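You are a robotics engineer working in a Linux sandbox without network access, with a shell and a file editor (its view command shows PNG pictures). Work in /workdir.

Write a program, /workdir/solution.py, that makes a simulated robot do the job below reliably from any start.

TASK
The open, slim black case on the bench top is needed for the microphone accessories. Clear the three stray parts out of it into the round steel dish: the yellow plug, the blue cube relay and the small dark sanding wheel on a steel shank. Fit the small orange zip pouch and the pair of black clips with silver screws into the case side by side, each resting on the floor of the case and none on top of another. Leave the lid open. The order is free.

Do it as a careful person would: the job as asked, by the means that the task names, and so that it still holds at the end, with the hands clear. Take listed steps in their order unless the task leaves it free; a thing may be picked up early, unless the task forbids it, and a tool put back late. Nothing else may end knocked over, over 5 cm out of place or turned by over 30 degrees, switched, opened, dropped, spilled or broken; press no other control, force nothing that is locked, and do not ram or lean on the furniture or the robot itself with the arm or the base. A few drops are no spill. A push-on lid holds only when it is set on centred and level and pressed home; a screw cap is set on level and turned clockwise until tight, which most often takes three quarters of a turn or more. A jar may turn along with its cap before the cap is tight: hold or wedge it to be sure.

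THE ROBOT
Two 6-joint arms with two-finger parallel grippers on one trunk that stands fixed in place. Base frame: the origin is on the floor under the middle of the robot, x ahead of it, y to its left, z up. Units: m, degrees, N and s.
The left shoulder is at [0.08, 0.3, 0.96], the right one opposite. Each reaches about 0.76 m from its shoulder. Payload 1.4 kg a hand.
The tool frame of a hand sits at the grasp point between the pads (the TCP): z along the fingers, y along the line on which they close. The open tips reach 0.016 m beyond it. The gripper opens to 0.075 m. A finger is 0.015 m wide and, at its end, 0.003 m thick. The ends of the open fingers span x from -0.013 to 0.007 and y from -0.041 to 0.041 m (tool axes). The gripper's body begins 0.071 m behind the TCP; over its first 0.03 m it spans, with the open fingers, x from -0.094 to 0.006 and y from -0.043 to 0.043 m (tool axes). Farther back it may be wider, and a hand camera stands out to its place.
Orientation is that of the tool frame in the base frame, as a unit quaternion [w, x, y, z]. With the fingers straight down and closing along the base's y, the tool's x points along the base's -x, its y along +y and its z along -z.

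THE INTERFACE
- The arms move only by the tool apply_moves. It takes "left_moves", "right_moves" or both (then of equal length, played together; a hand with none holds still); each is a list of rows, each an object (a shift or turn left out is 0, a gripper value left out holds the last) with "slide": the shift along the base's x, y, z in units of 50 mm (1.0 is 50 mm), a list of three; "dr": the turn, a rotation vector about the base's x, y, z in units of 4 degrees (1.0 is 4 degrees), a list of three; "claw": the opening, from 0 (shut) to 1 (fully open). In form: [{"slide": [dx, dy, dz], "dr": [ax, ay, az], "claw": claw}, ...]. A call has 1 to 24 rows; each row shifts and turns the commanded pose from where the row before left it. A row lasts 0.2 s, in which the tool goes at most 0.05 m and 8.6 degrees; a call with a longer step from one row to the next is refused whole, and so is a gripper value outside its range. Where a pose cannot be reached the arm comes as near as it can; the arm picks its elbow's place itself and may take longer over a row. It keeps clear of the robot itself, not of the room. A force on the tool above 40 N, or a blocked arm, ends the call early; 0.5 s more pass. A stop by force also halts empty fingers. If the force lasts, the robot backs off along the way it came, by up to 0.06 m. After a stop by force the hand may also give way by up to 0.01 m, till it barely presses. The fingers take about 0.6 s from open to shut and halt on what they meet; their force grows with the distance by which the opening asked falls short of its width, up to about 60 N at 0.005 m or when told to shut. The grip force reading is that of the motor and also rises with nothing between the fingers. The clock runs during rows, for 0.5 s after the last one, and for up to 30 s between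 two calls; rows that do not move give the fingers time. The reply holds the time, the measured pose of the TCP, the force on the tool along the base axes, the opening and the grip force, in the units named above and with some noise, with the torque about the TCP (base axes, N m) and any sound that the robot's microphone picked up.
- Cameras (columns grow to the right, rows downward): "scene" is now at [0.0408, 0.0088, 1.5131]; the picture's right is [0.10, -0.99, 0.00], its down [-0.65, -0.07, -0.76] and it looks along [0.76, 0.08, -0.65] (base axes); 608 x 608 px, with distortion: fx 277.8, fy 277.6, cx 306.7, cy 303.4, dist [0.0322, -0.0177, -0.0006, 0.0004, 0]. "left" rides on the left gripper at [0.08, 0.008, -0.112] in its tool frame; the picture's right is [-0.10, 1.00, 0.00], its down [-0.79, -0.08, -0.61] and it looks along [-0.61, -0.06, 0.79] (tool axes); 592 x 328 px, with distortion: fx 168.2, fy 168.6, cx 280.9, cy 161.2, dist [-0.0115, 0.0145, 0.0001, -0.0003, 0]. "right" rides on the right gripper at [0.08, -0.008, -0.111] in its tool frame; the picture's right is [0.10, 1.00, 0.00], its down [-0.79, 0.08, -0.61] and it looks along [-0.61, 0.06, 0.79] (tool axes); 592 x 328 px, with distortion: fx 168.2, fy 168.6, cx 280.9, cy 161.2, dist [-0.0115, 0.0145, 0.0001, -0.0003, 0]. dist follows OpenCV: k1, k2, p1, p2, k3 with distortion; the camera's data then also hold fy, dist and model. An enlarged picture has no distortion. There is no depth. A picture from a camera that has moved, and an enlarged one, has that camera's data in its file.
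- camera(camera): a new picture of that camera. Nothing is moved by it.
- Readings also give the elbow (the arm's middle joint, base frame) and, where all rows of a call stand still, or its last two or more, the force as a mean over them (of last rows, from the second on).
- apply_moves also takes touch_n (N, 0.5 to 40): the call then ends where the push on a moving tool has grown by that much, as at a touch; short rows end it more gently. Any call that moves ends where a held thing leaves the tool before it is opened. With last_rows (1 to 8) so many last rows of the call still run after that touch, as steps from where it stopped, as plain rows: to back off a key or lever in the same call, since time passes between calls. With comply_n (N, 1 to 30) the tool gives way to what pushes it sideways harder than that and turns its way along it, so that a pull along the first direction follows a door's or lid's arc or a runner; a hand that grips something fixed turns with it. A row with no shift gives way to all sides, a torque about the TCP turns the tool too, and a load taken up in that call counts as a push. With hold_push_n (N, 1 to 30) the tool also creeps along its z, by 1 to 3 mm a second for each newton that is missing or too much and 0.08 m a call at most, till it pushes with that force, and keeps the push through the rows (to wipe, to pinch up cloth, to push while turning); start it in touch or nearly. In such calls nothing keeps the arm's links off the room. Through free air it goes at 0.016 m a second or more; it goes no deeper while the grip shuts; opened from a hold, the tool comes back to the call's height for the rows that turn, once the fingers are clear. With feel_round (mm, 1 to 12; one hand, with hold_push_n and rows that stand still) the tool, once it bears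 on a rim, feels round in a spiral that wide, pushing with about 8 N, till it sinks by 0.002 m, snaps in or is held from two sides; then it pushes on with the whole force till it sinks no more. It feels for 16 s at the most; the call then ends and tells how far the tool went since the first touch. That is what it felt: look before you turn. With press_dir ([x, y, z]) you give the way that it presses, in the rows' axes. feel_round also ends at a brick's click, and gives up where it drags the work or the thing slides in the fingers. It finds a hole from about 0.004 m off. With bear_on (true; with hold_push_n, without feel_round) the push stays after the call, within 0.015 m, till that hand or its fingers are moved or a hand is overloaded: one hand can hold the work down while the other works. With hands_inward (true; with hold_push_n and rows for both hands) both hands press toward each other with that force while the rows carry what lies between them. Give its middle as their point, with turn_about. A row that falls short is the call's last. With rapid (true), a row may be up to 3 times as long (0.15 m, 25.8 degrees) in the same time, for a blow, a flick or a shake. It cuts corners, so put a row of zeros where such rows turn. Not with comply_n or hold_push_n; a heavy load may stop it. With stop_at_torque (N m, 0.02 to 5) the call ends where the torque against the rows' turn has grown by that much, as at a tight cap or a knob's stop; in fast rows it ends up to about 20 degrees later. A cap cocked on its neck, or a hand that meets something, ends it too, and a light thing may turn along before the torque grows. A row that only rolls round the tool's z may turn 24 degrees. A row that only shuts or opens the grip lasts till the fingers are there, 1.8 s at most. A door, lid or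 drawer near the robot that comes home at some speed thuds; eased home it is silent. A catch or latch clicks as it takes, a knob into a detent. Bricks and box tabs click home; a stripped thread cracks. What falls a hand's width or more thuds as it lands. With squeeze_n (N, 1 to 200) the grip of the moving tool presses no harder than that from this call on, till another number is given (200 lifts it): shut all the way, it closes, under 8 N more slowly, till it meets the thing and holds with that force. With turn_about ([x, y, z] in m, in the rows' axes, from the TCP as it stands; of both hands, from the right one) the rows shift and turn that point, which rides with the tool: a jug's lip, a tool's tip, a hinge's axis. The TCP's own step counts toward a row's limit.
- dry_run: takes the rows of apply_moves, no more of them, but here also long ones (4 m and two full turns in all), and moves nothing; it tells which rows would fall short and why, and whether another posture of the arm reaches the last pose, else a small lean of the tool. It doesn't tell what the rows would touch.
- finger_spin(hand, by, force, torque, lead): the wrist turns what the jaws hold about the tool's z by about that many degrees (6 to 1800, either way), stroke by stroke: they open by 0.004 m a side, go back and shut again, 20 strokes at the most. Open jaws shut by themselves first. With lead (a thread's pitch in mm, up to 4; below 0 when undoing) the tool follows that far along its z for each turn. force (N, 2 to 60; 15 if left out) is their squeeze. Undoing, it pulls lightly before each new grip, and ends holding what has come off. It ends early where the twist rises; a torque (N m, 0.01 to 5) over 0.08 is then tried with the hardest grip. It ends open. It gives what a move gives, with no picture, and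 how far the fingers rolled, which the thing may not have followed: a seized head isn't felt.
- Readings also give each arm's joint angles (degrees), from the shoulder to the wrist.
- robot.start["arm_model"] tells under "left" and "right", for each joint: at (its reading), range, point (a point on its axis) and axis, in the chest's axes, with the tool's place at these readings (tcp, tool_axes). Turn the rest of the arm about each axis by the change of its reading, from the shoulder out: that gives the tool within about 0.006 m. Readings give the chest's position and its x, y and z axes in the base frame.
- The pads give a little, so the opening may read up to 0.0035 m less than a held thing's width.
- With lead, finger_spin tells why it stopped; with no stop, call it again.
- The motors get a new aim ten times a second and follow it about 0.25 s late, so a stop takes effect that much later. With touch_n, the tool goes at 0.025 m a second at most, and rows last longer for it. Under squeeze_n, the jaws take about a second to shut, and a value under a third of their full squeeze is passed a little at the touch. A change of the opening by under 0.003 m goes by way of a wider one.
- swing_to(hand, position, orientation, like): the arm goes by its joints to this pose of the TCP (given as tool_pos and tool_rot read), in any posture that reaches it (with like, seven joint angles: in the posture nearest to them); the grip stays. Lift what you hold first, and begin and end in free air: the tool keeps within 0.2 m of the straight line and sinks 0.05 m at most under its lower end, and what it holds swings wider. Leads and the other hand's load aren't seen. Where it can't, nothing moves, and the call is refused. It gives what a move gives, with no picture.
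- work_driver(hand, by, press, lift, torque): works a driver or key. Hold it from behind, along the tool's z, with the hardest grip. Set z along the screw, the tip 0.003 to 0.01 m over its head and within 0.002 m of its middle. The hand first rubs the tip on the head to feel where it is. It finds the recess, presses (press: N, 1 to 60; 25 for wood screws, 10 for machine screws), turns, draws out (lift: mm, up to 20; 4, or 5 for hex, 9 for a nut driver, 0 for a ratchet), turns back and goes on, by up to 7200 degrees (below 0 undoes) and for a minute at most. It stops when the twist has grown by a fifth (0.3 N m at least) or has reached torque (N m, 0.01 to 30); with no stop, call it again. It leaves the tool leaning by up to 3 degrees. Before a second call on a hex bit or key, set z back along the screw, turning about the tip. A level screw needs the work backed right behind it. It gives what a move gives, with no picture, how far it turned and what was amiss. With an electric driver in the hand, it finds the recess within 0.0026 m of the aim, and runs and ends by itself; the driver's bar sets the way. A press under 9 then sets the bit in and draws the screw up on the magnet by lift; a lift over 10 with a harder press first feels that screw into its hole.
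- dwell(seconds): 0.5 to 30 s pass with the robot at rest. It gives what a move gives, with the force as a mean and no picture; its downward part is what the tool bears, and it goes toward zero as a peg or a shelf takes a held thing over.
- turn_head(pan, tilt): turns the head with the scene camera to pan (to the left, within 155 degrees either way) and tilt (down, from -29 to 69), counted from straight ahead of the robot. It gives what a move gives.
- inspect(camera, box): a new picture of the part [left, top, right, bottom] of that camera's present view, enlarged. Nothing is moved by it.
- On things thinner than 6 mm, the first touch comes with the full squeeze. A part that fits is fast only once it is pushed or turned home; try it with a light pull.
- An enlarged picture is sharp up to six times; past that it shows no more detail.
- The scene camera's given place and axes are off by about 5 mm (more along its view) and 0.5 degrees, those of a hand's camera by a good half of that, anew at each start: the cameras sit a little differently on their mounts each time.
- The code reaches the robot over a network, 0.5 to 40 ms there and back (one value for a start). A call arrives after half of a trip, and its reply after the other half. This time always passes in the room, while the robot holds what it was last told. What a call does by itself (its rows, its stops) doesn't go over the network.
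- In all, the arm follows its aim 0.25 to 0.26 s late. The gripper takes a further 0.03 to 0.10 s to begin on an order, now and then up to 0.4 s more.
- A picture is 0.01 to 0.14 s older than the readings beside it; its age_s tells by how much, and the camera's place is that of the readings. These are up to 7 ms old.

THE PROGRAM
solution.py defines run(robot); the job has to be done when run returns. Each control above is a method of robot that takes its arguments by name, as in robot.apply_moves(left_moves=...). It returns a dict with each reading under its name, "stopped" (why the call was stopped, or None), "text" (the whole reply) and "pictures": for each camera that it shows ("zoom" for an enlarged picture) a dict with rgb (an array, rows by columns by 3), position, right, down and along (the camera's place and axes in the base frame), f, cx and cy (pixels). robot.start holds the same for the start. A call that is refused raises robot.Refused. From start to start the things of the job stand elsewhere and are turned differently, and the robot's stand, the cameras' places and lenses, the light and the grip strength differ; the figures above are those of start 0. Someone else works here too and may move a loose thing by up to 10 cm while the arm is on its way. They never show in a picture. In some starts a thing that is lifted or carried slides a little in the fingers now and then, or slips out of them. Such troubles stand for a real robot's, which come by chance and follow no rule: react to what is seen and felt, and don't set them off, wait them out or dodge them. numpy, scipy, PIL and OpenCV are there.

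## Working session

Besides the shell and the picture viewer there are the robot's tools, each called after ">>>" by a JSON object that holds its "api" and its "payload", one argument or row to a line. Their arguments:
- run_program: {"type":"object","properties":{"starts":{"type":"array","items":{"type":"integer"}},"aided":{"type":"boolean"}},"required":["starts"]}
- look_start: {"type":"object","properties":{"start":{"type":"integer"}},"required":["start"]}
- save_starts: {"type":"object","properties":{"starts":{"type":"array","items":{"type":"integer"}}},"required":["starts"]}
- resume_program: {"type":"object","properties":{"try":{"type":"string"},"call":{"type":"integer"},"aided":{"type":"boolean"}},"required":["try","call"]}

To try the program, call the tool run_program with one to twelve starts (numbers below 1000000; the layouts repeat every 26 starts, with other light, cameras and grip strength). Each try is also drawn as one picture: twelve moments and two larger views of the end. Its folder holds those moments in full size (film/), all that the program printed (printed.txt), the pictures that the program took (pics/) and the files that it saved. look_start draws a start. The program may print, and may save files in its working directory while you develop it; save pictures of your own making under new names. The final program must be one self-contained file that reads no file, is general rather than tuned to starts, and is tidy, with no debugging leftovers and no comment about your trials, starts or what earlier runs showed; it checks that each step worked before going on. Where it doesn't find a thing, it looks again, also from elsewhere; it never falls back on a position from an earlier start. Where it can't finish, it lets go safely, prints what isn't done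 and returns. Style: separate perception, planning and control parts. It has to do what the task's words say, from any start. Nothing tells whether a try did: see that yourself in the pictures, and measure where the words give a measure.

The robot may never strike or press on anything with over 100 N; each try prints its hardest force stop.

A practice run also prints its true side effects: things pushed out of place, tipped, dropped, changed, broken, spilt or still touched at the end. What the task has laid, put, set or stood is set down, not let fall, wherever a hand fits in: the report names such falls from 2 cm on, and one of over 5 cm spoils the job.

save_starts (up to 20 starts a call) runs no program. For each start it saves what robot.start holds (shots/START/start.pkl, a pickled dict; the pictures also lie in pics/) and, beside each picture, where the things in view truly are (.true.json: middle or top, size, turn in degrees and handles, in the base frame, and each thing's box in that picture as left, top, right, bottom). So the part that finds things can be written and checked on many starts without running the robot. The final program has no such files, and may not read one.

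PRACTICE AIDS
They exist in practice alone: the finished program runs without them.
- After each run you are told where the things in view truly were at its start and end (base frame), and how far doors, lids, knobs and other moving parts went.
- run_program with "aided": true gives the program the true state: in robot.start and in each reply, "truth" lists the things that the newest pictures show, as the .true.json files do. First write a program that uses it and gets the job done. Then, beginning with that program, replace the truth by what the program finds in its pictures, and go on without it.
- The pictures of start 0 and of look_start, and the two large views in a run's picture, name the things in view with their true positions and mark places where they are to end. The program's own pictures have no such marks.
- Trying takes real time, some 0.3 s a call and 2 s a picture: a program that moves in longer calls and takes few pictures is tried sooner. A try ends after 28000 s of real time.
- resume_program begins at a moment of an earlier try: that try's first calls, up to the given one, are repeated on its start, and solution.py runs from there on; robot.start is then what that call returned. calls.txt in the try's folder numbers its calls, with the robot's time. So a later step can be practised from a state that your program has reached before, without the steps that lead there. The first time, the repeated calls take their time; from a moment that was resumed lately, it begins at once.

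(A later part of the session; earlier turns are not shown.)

View /workdir/v/m0.png

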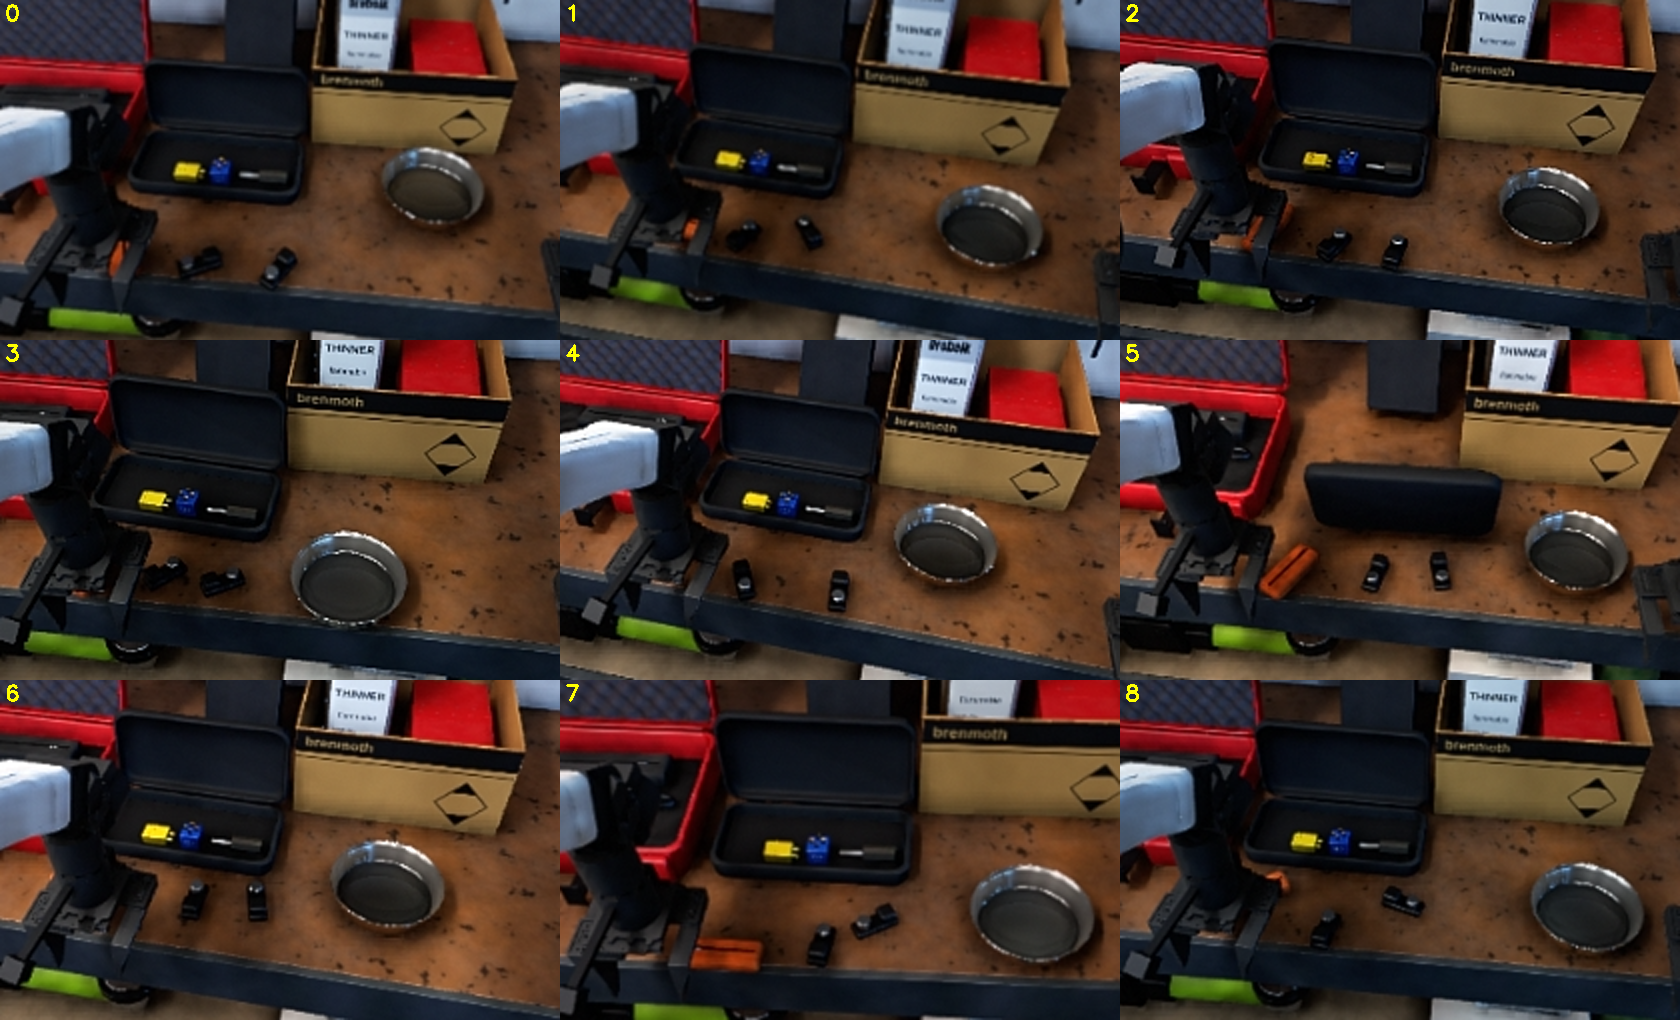

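View /workdir/v/m1.png

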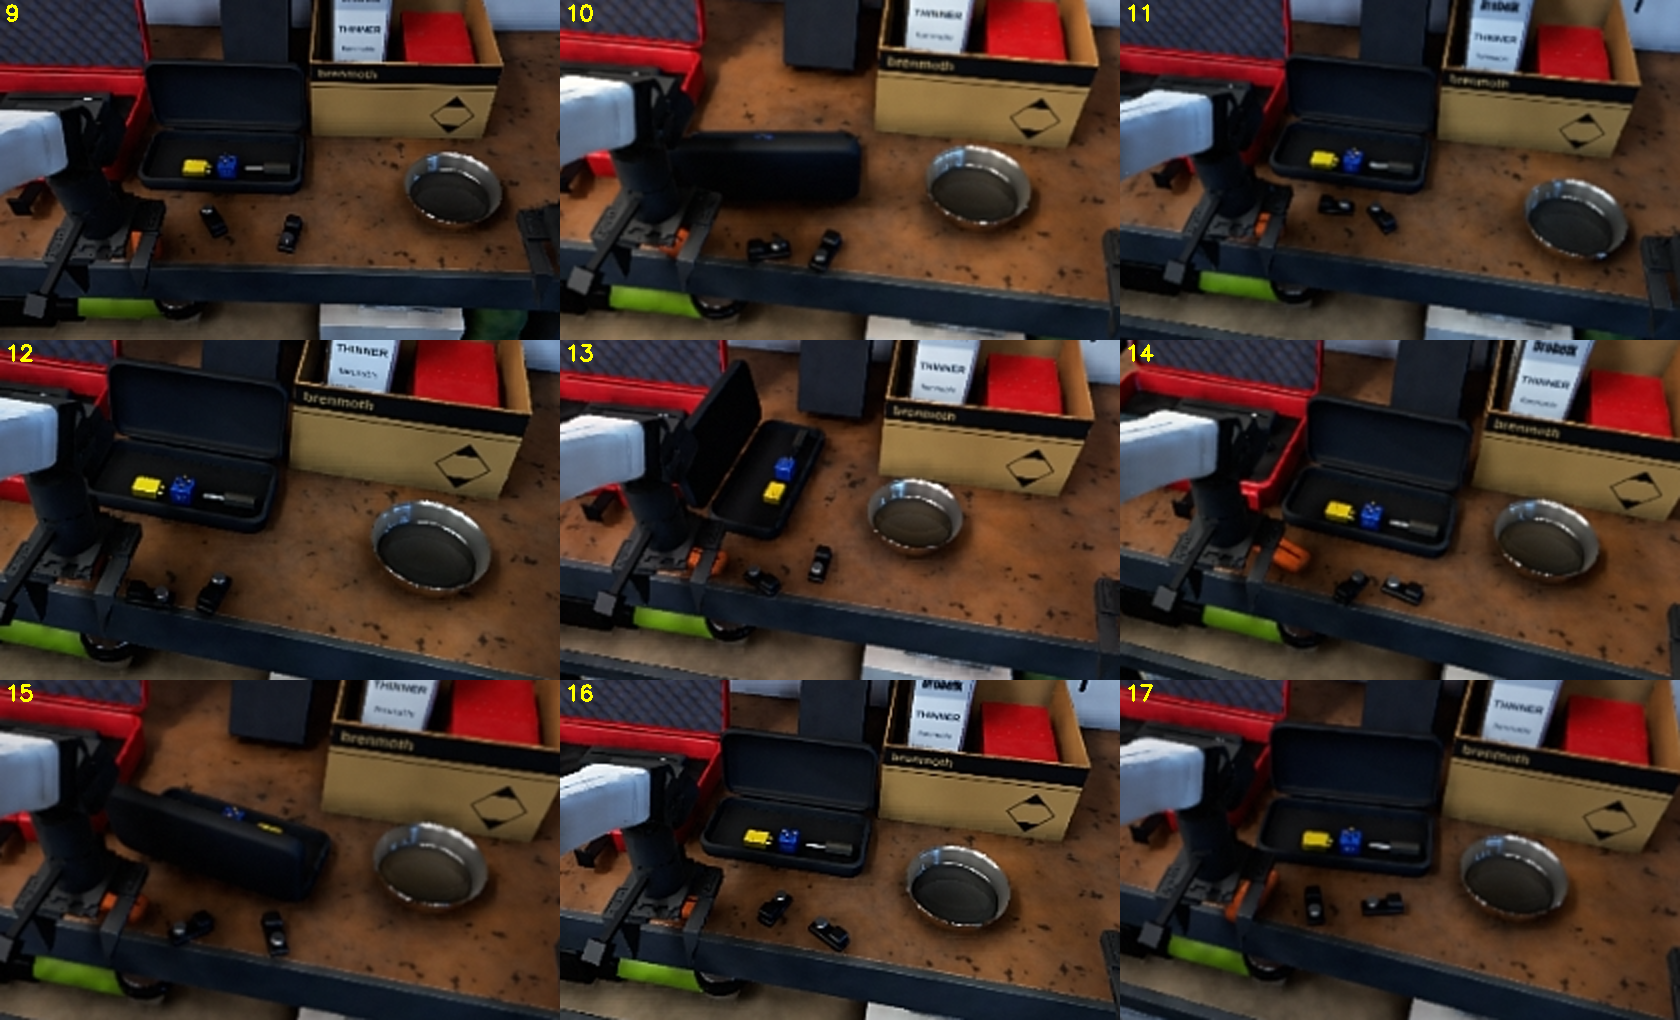

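View /workdir/v/m2.png

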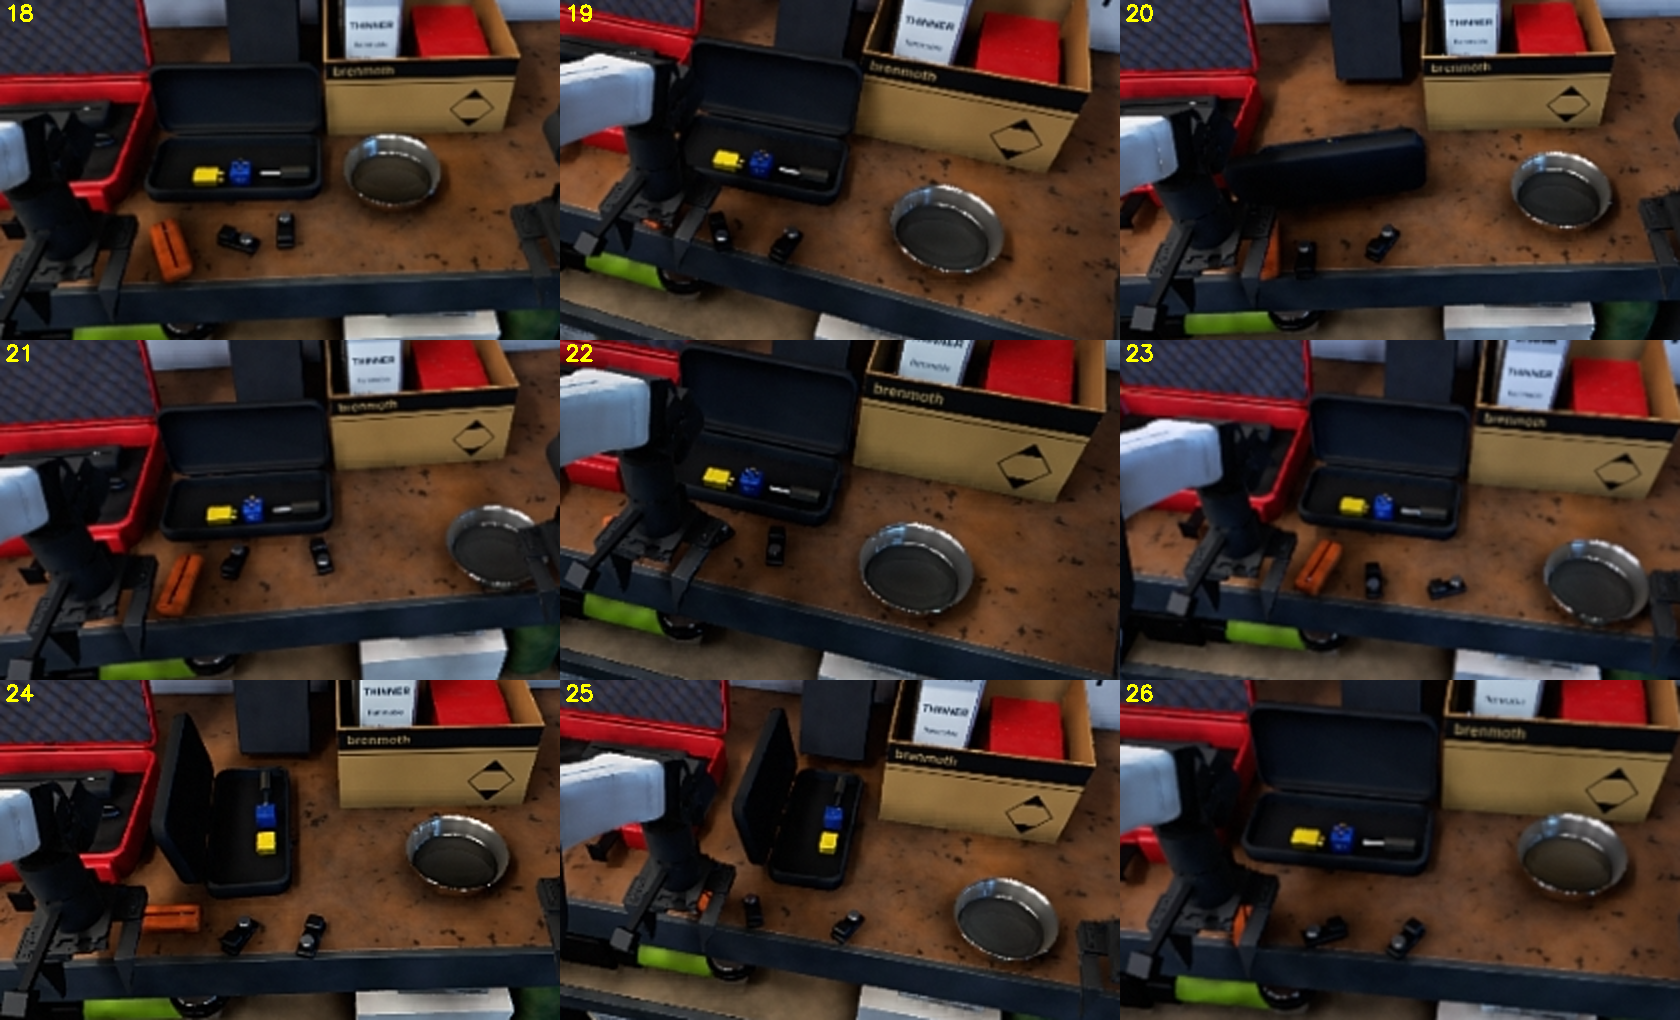

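```bash
cd /workdir; cat > solution.py <<'E'
import numpy as np, pickle
from scipy.spatial.transform import Rotation as Rot
LOG=[]
def run(robot):
    def call(name,**k):
        r=getattr(robot,name)(**k); LOG.append((name,k,r))
        print(name, r.get('time'), r.get('left_tool_pos'), r.get('left_tool_rot'), r.get('left_ft_force'), r.get('right_tool_pos'), r['stopped'], {c:p['rgb'].shape for c,p in r['pictures'].items()})
        return r
    LOG.append(('start',{},robot.start))
    r=call('apply_moves',left_moves=[{'slide':[0,0,0.5]}]*8,right_moves=[{'slide':[0,0,0.5]}]*8)
    print(r['text'])
    call('apply_moves',left_moves=[{'slide':[0,0,0]}]*2)
    call('apply_moves',left_moves=[{'slide':[0,0,0]}]*2)
    call('apply_moves',left_moves=[{'slide':[-0.1,0.5,0]}]*8,right_moves=[{'slide':[-0.1,-0.5,0]}]*8)
    call('turn_head',pan=10,tilt=48)
    r=call('camera',camera='scene')
    r=call('inspect',camera='scene',box=[186,200,426,380]); print(r['text'], {k:v for k,v in r['pictures']['zoom'].items() if k!='rgb'})
    r=call('inspect',camera='scene',box=[230,230,330,330])
    r=call('inspect',camera='scene',box=[220,290,320,390])
    r=call('inspect',camera='scene',box=[340,250,440,350])
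    call('apply_moves',left_moves=[{'slide':[0.15,-0.5,0]}]*12)
    call('camera',camera='left')
    r=call('inspect',camera='left',box=[0,0,592,328]); print(r['text'], {k:v for k,v in r['pictures']['zoom'].items() if k!='rgb'})
    r=call('inspect',camera='left',box=[180,60,380,260])
    call('camera',camera='scene')
    call('apply_moves',left_moves=[{'slide':[0.1,0,-0.1],'dr':[0,-1,0]}]*7)
    call('camera',camera='left')
    call('camera',camera='scene')
    r=call('dry_run',left_moves=[{'slide':[8,0,0]}]); print(r)
    pickle.dump(LOG,open('log.pkl','wb'))
E
```

```text
(no output)
```

>>> {"api": "run_program", "payload": {
  "starts": [0],
  "aided": true
}}

```text
start 0: the program ran to its end; ended at 11 s after 19 calls; force stops 0; side effects: none; picture: runs/003_start0/film.png
truly, at the start (base frame, m): flap wheel middle [0.64, 0.123, 0.865], turned -90.0 degrees; steel parts dish middle [0.636, -0.134, 0.861], turned 65.0 degrees; relay middle [0.64, 0.19, 0.867], turned -90.0 degrees; power connector middle [0.64, 0.245, 0.861], turned -90.0 degrees; zip pouch middle [0.501, 0.299, 0.851], turned 20.0 degrees; microphone case top [0.665, 0.2, 0.854], turned -91.0 degrees; microphone clip middle [0.486, 0.08, 0.853], turned 148.0 degrees; microphone clip middle [0.485, 0.189, 0.853], turned 117.0 degrees; borescope case right catch middle [0.553, 0.488, 0.873], turned to -0.0 degrees (shut 0.0, open 85.0); microphone case middle [0.665, 0.2, 0.855], turned -91.0 degrees; tool case middle [0.589, -0.505, 0.655], turned -88.0 degrees; borescope case left catch middle [0.553, 0.632, 0.873], turned to -0.0 degrees (shut 0.0, open 85.0); microphone case lid middle [0.755, 0.198, 0.929], turned to 100.0 degrees (shut 0.0, open 100.0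); parts box middle [0.59, -0.12, 0.615], turned -92.0 degrees; tool case middle [0.589, -0.505, 0.615], turned -89.0 degrees; zip pouch middle [0.6, -0.305, 0.54], turned -90.0 degrees
truly, at the end (base frame, m): flap wheel middle [0.64, 0.123, 0.865], turned -90.0 degrees; steel parts dish middle [0.636, -0.134, 0.861], turned 65.0 degrees; relay middle [0.64, 0.19, 0.867], turned -90.0 degrees; power connector middle [0.64, 0.245, 0.861], turned -90.0 degrees; zip pouch middle [0.501, 0.299, 0.851], turned 20.0 degrees; microphone case top [0.665, 0.2, 0.854], turned -91.0 degrees; microphone clip middle [0.486, 0.08, 0.853], turned 148.0 degrees; microphone clip middle [0.485, 0.189, 0.853], turned 117.0 degrees; borescope case right catch middle [0.553, 0.488, 0.873], turned to -0.0 degrees (shut 0.0, open 85.0); microphone case middle [0.665, 0.2, 0.855], turned -91.0 degrees; microphone case lid middle [0.755, 0.198, 0.929], turned to 100.0 degrees (shut 0.0, open 100.0); borescope case left catch middle [0.553, 0.632, 0.873], turned to -0.0 degrees (shut 0.0, open 85.0); borescope case middle [0.718, 0.56, 0.867], turned -90.0 degrees; borescope middle [0.708, 0.562, 0.868], turned -87.0 degrees; zip pouch middle [0.79, 0.53, 0.866], turned -88.0 degrees; tool case middle [0.589, -0.505, 0.655], turned -88.0 degrees
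truly, parts that move: borescope case right catch turns from 0 (shut) to 85 (open) degrees: -0 at the start, -0 to -0 on the way, -0 at the end; borescope case left catch turns from 0 (shut) to 85 (open) degrees: -0 at the start, -0 to -0 on the way, -0 at the end; microphone case lid turns from 0 (shut) to 100 (open) degrees: 100 at the start, 100 to 100 on the way, 100 at the end
 from here)", 'truth': [{'name': 'flap wheel', 'centre': [0.64, 0.123, 0.865], 'size': [0.075, 0.022, 0.022], 'yaw': -90.0, 'tilt': 0, 'foot_top_z': [0.854, 0.876]}, {'name': 'steel parts dish', 'centre': [0.636, -0.134, 0.861], 'size': [0.15, 0.146, 0.042], 'yaw': 65.0, 'tilt': 0, 'foot_top_z': [0.84, 0.882]}, {'name': 'relay', 'centre': [0.64, 0.19, 0.867], 'size': [0.028, 0.028, 0.026], 'yaw': -90.0, 'tilt': 0, 'foot_top_z': [0.854, 0.88]}, {'name': 'power connector', 'centre': [0.64, 0.245, 0.861], 'size': [0.036, 0.026, 0.014], 'yaw': -90.0, 'tilt': 0, 'foot_top_z': [0.854, 0.868]}, {'name': 'zip pouch', 'centre': [0.501, 0.299, 0.851], 'size': [0.1, 0.04, 0.022], 'yaw': 20.0, 'tilt': 0, 'foot_top_z': [0.84, 0.862]}, {'name': 'microphone case', 'top': [0.665, 0.2, 0.854], 'size': [0.24, 0.095], 'yaw': -91.0}, {'name': 'microphone clip', 'centre': [0.486, 0.08, 0.853], 'size': [0.06, 0.026, 0.026], 'yaw': 148.0, 'tilt': 0, 'foot_top_z': [0.84, 0.866]}, {'name': 'microphone clip', 'centre': [0.485, 0.189, 0.853], 'size': [0.06, 0.026, 0.026], 'yaw': 117.0, 'tilt': 0, 'foot_top_z': [0.84, 0.866]}, {'name': 'borescope case right catch', 'centre': [0.553, 0.488, 0.873], 'handles': [[0.544, 0.488, 0.872]], 'moves': 'turns', 'axis': [0.0, 1.0, 0.0], 'pivot': [0.591, 0.488, 0.87], 'now': -0.0, 'shut_open': [0.0, 85.0]}, {'name': 'microphone case', 'centre': [0.665, 0.2, 0.855], 'size': [0.27, 0.125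, 0.03], 'yaw': -91.0, 'tilt': 0, 'foot_top_z': [0.84, 0.87]}, {'name': 'microphone case lid', 'centre': [0.755, 0.198, 0.929], 'handles': [[0.76, 0.198, 0.991]], 'moves': 'turns', 'axis': [0.02, 1.0, 0.0], 'pivot': [0.727, 0.199, 0.87], 'now': 100.0, 'shut_open': [0.0, 100.0]}, {'name': 'borescope case left catch', 'centre': [0.553, 0.632, 0.873], 'handles': [[0.544, 0.632, 0.872]], 'moves': 'turns', 'axis': [0.0, 1.0, 0.0], 'pivot': [0.591, 0.632, 0.87], 'now': -0.0, 'shut_open': [0.0, 85.0]}, {'name': 'borescope case', 'centre': [0.718, 0.56, 0.867], 'size': [0.39, 0.264, 0.055], 'yaw': -90.0, 'tilt': 0, 'foot_top_z': [0.84, 0.895]}, {'name': 'borescope', 'centre': [0.708, 0.562, 0.868], 'size': [0.315, 0.075, 0.028], 'yaw': -87.0, 'tilt': 0, 'foot_top_z': [0.854, 0.882]}, {'name': 'zip pouch', 'centre': [0.79, 0.53, 0.866], 'size': [0.2, 0.06, 0.025], 'yaw': -88.0, 'tilt': 0, 'foot_top_z': [0.854, 0.879]}, {'name': 'tool case', 'centre': [0.589, -0.505, 0.655], 'size': [0.12, 0.173, 0.04], 'yaw': -88.0, 'tilt': 0, 'foot_top_z': [0.635, 0.675]}], 'pictures': {}}
```

```bash
cd /workdir; cut -c1-520 runs/003_start0/printed.txt; ls runs/003_start0 runs/003_start0/*/
```

```text
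apply_moves 1.8 [0.3975, 0.3004, 1.0104] [0.007, 0.004, 1.0, 0.004] [-2.0, -0.1, -0.5] [0.3944, -0.3024, 1.0083] None {}
time: 1.8
left_tool_pos: [0.3975, 0.3004, 1.0104]
left_tool_rot: [0.007, 0.004, 1.0, 0.004]
left_ft_force: [-2.0, -0.1, -0.5]
left_torque: [0.01, -0.04, 0.02]
left_opening: 0.0752
left_grasp_force: 0.0
left_joint angles: [0.2, 25.0, 0.0, 66.9, 87.4, 90.4, -0.3]
left_elbow: [0.1928, 0.3028, 1.2005]
left hand out of reach, approached as far as the arm can: row 6 (row 6: joint 4 at its end (1 is at the shoulder); short by 0.026 m and 0.0 degrees)
right_tool_pos: [0.3944, -0.3024, 1.0083]
right_tool_rot: [-0.001, 0.002, 1.0, 0.001]
right_ft_force: [-2.9, 0.1, -1.4]
right_torque: [0.02, -0.04, -0.01]
right_opening: 0.0754
right_grasp_force: 0.2
right_joint angles: [-0.4, 25.0, 0.0, 67.4, 87.7, 89.9, -0.2]
right_elbow: [0.1921, -0.3045, 1.2022]
right hand out of reach, approached as far as the arm can: row 6 (row 6: joint 4 at its end (1 is at the shoulder); short by 0.024 m and 0.0 degrees)
left joints allow a turn about the tool's z of: [120.0, -120.0]
right joints allow a turn about the tool's z of: [120.0, -120.0]
chest position: [-0.0, 0.0001, 0.9599]
chest axes: [[1.0, 0.0, 0.0], [0.0, 1.0, 0.0], [0.0, 0.0, 1.0]]
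head pan, tilt: [5.8, 40.6]
apply_moves 2.7 [0.3975, 0.3004, 1.0104] [0.007, 0.004, 1.0, 0.004] [-2.2, 0.0, 0.2] [0.3945, -0.3024, 1.0084] None {}
apply_moves 3.6 [0.3975, 0.3004, 1.0103] [0.007, 0.004, 1.0, 0.004] [-1.2, -1.3, -0.4] [0.3946, -0.3024, 1.0084] None {}
apply_moves 5.6 [0.3607, 0.4769, 1.0092] [0.004, 0.003, 1.0, 0.009] [-3.5, -3.1, -2.8] [0.3609, -0.4662, 1.0111] None {}
turn_head 6.7 [0.3606, 0.4771, 1.0092] [0.004, 0.002, 1.0, 0.01] [-4.4, -1.8, -2.5] [0.3609, -0.4663, 1.0112] None {}
camera None None None None None None {'scene': (608, 608, 3)}
inspect None None None None None None {'zoom': (608, 608, 3)}
2.55 times; it has an f, cx and cy of its own {'position': array([0.0339, 0.0141, 1.5021]), 'right': array([ 0.1731, -0.9849,  0.    ]), 'down': array([-0.7322, -0.1287, -0.6689]), 'along': array([ 0.6588,  0.1158, -0.7434]), 'f': 707.7, 'cx': 305.8, 'cy': 337.6, 'age_s': 0.023}
inspect None None None None None None {'zoom': (608, 608, 3)}
inspect None None None None None None {'zoom': (608, 608, 3)}
inspect None None None None None None {'zoom': (608, 608, 3)}
apply_moves 8.9 [0.406, 0.3195, 1.0092] [0.011, 0.007, 1.0, 0.004] [-1.9, 0.9, 0.1] [0.3609, -0.4663, 1.0111] None {}
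camera None None None None None None {'left': (328, 592, 3)}
inspect None None None None None None {'zoom': (328, 592, 3)}
1.01 times; it has an f, cx and cy of its own {'position': array([0.3237, 0.3274, 1.1199]), 'right': array([0.1123, 0.9937, 0.0094]), 'down': array([ 0.7728, -0.0934,  0.6277]), 'along': array([ 0.6245, -0.0633, -0.7784]), 'f': 169.1, 'cx': 285.0, 'cy': 161.3, 'age_s': 0.047}
inspect None None None None None None {'zoom': (328, 592, 3)}
camera None None None None None None {'scene': (608, 608, 3)}
apply_moves 11.0 [0.4434, 0.3184, 0.9693] [0.245, 0.006, 0.97, 0.007] [5.2, -0.2, 2.6] [0.3609, -0.4664, 1.0111] None {}
camera None None None None None None {'left': (328, 592, 3)}
camera None None None None None None {'scene': (608, 608, 3)}
dry_run None None None None None None {}
{'stopped': None, 'text': "left hand would fall short: row 1 (row 1: the arm can't take that pose from this posture; short by 0.23 m and 0.0 degrees; no clear posture reaches the last pose from here)", 'left hand would fall short': "row 1 (row 1: the arm can't take that pose from this posture; short by 0.23 m and 0.0 degrees; no clear posture reaches the last pose from here)", 'truth': [{'name': 'flap wheel', 'centre': [0.64, 0.123, 0.865], 'size': [0.075, 0.022, 0.022], 'yaw': -90.0, 'tilt': 0, 'foot_top_z': [0.85
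runs/003_start0:
calls.txt
film
film.png
log.pkl
pics
printed.txt
solution.py

runs/003_start0/film/:
00_0s.png
01_0s.png
02_6s.png
03_6s.png
04_7s.png
05_7s.png
06_9s.png
07_9s.png
08_11s.png
09_11s.png
10_11s.png
11_11s.png

runs/003_start0/pics/:
000_left.json
000_left.png
000_right.json
000_right.png
000_scene.json
000_scene.png
007_scene.json
007_scene.png
008_zoom.json
008_zoom.png
009_zoom.json
009_zoom.png
010_zoom.json
010_zoom.png
011_zoom.json
011_zoom.png
013_left.json
013_left.png
014_zoom.json
014_zoom.png
015_zoom.json
015_zoom.png
016_scene.json
016_scene.png
018_left.json
018_left.png
019_scene.json
019_scene.png
```

```bash
cd /workdir; cat > mt.py <<'E'
#!/usr/bin/env python3
# mt.py out cols scale gamma files...
import sys,cv2,numpy as np,os
out,cols,sc,g=sys.argv[1],int(sys.argv[2]),float(sys.argv[3]),float(sys.argv[4])
ims=[]
for f in sys.argv[5:]:
    im=cv2.imread(f); im=cv2.resize(im,None,fx=sc,fy=sc,interpolation=cv2.INTER_AREA if sc<1 else cv2.INTER_CUBIC)
    im=(255*(im/255.)**g).astype(np.uint8)
    cv2.putText(im,os.path.basename(f)[:-4],(4,14),0,0.45,(0,255,255),1); ims.append(im)
rows=[]
for i in range(0,len(ims),cols):
    r=ims[i:i+cols];h=max(x.shape[0] for x in r)
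    rows.append(np.hstack([np.pad(x,((0,h-x.shape[0]+2),(0,2),(0,0))) for x in r]))
w=max(r.shape[1] for r in rows)
cv2.imwrite(out,np.vstack([np.pad(r,((0,0),(0,w-r.shape[1]),(0,0))) for r in rows]))
E
chmod +x mt.py; P=runs/003_start0/pics; ./mt.py v/a.png 3 1 0.7 $P/007*.png $P/008*.png $P/009*.png $P/010*.png $P/011*.png $P/019*.png;  ./mt.py v/b.png 2 1 0.7 $P/013*.png $P/014*.png $P/015*.png $P/018*.png
```

```text
(no output)
```

View /workdir/v/a.png

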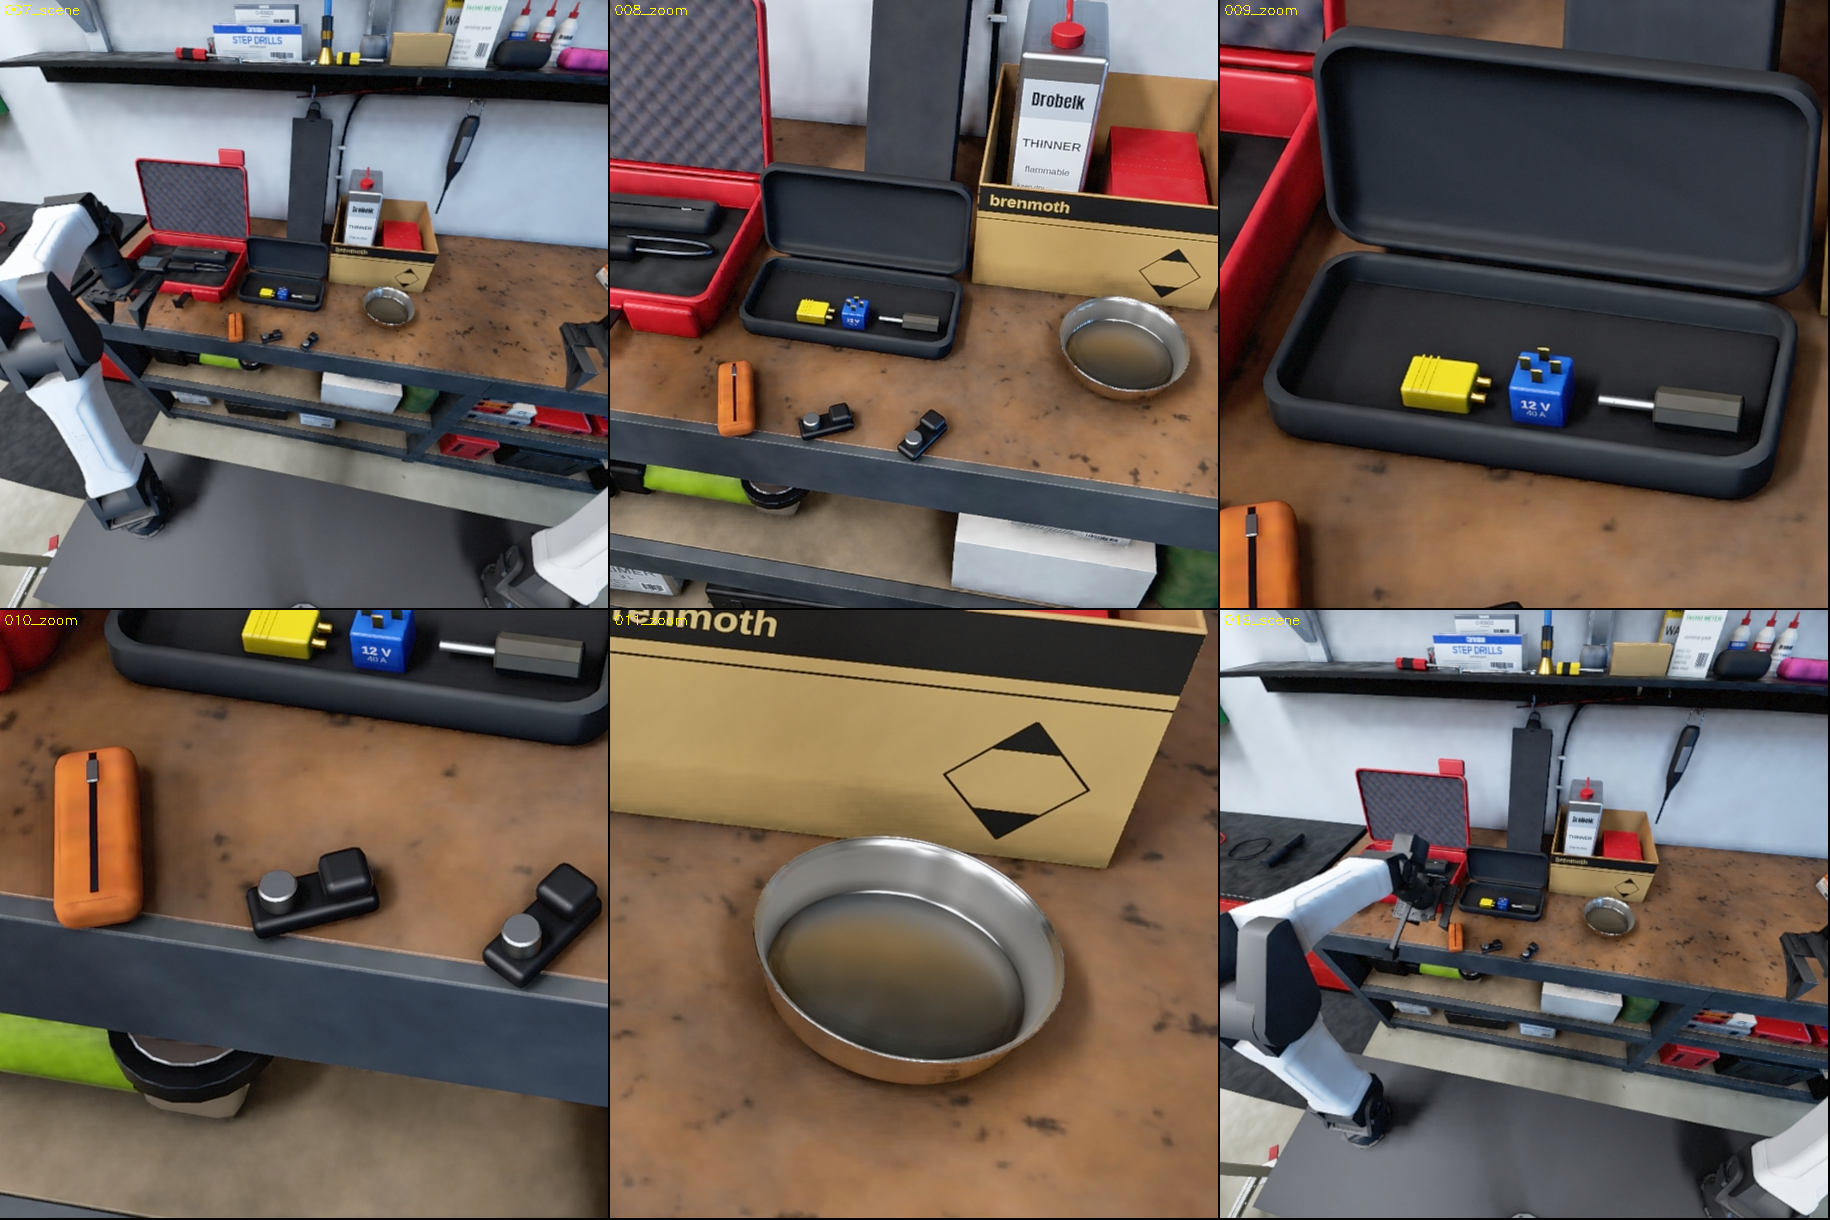

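View /workdir/v/b.png

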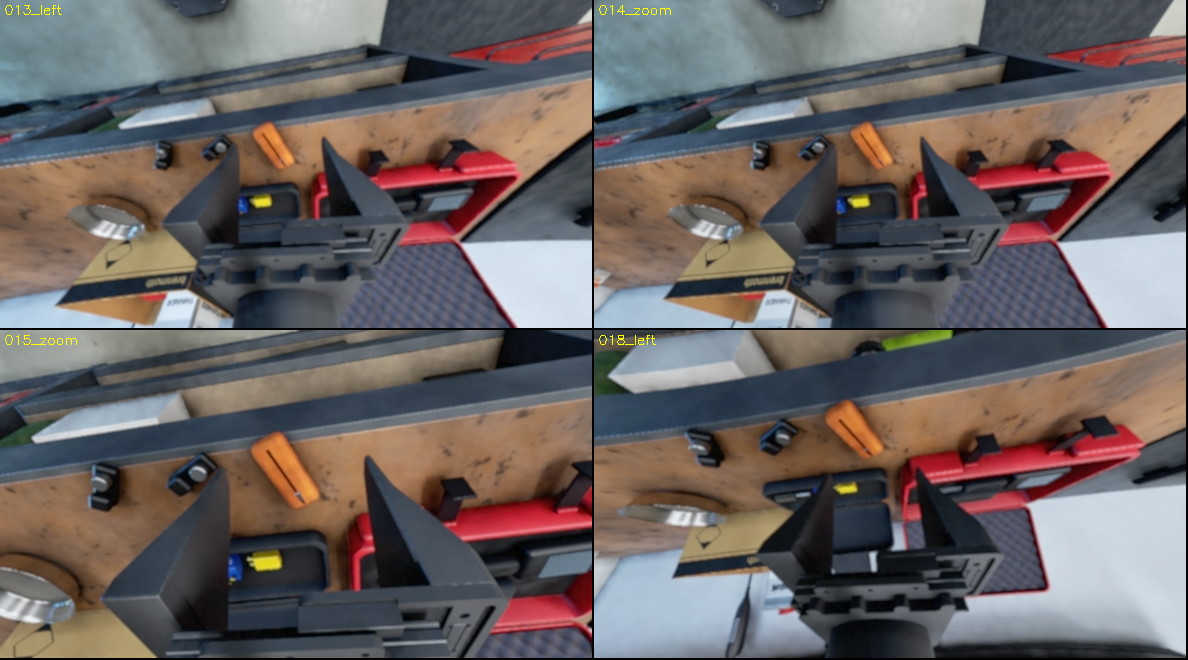

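```bash
cd /workdir; python3 -c "
import pickle
L=pickle.load(open('runs/003_start0/log.pkl','rb'))
for n,k,r in L:
    if n=='apply_moves':
        print({a:b for a,b in r.items() if a.startswith('left')})
"; cat runs/003_start0/calls.txt | cut -c1-200 | head
```

```text
{'left_tool_pos': [0.3975, 0.3004, 1.0104], 'left_tool_rot': [0.007, 0.004, 1.0, 0.004], 'left_ft_force': [-2.0, -0.1, -0.5], 'left_torque': [0.01, -0.04, 0.02], 'left_opening': 0.0752, 'left_grasp_force': 0.0, 'left_joint angles': [0.2, 25.0, 0.0, 66.9, 87.4, 90.4, -0.3], 'left_elbow': [0.1928, 0.3028, 1.2005], 'left hand out of reach, approached as far as the arm can': 'row 6 (row 6: joint 4 at its end (1 is at the shoulder); short by 0.026 m and 0.0 degrees)', "left joints allow a turn about the tool's z of": [120.0, -120.0]}
{'left_tool_pos': [0.3975, 0.3004, 1.0104], 'left_tool_rot': [0.007, 0.004, 1.0, 0.004], 'left_ft_force': [-2.2, 0.0, 0.2], 'left_mean force': [-2.09, -0.42, -0.98], 'left_torque': [0.01, -0.03, 0.01], 'left_opening': 0.0752, 'left_grasp_force': 0.1, 'left_joint angles': [0.2, 25.0, 0.0, 66.8, 87.4, 90.4, -0.3], 'left_elbow': [0.1928, 0.3028, 1.2005], "left joints allow a turn about the tool's z of": [120.0, -120.0]}
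{'left_tool_pos': [0.3975, 0.3004, 1.0103], 'left_tool_rot': [0.007, 0.004, 1.0, 0.004], 'left_ft_force': [-1.2, -1.3, -0.4], 'left_mean force': [-1.94, -0.45, -0.95], 'left_torque': [-0.03, -0.01, 0.04], 'left_opening': 0.0752, 'left_grasp_force': 0.1, 'left_joint angles': [0.2, 25.0, 0.0, 66.8, 87.4, 90.4, -0.3], 'left_elbow': [0.1928, 0.3028, 1.2005], "left joints allow a turn about the tool's z of": [120.0, -120.0]}
{'left_tool_pos': [0.3607, 0.4769, 1.0092], 'left_tool_rot': [0.004, 0.003, 1.0, 0.009], 'left_ft_force': [-3.5, -3.1, -2.8], 'left_torque': [0.07, 0.03, 0.02], 'left_opening': 0.0752, 'left_grasp_force': 0.1, 'left_joint angles': [-26.9, 26.3, 0.0, 65.3, 87.5, 90.7, -27.1], 'left_elbow': [0.1812, 0.3618, 1.1962], "left joints allow a turn about the tool's z of": [90.0, 0.0]}
{'left_tool_pos': [0.406, 0.3195, 1.0092], 'left_tool_rot': [0.011, 0.007, 1.0, 0.004], 'left_ft_force': [-1.9, 0.9, 0.1], 'left_torque': [0.04, 0.04, -0.06], 'left_opening': 0.0752, 'left_grasp_force': 0.1, 'left_joint angles': [-2.6, 26.8, 0.0, 64.4, 87.6, 90.4, -3.4], 'left_elbow': [0.2004, 0.303, 1.1969], 'left hand out of reach, approached as far as the arm can': 'row 7 (row 7: joint 4 at its end (1 is at the shoulder); short by 0.019 m and 0.0 degrees)', "left joints allow a turn about the tool's z of": [120.0, -120.0]}
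{'left_tool_pos': [0.4434, 0.3184, 0.9693], 'left_tool_rot': [0.245, 0.006, 0.97, 0.007], 'left_ft_force': [5.2, -0.2, 2.6], 'left_torque': [0.02, 0.05, -0.02], 'left_opening': 0.0752, 'left_grasp_force': 0.0, 'left_joint angles': [-2.6, 8.0, 0.0, 100.2, 43.4, 89.4, -3.2], 'left_elbow': [0.1183, 0.3016, 1.2222], "left joints allow a turn about the tool's z of": [120.0, -120.0]}
1 1.8 s apply_moves
2 2.7 s apply_moves
3 3.6 s apply_moves
4 5.6 s apply_moves
5 6.7 s turn_head
6 6.7 s camera
7 6.8 s inspect
8 6.8 s inspect
9 6.9 s inspect
10 6.9 s inspect
```

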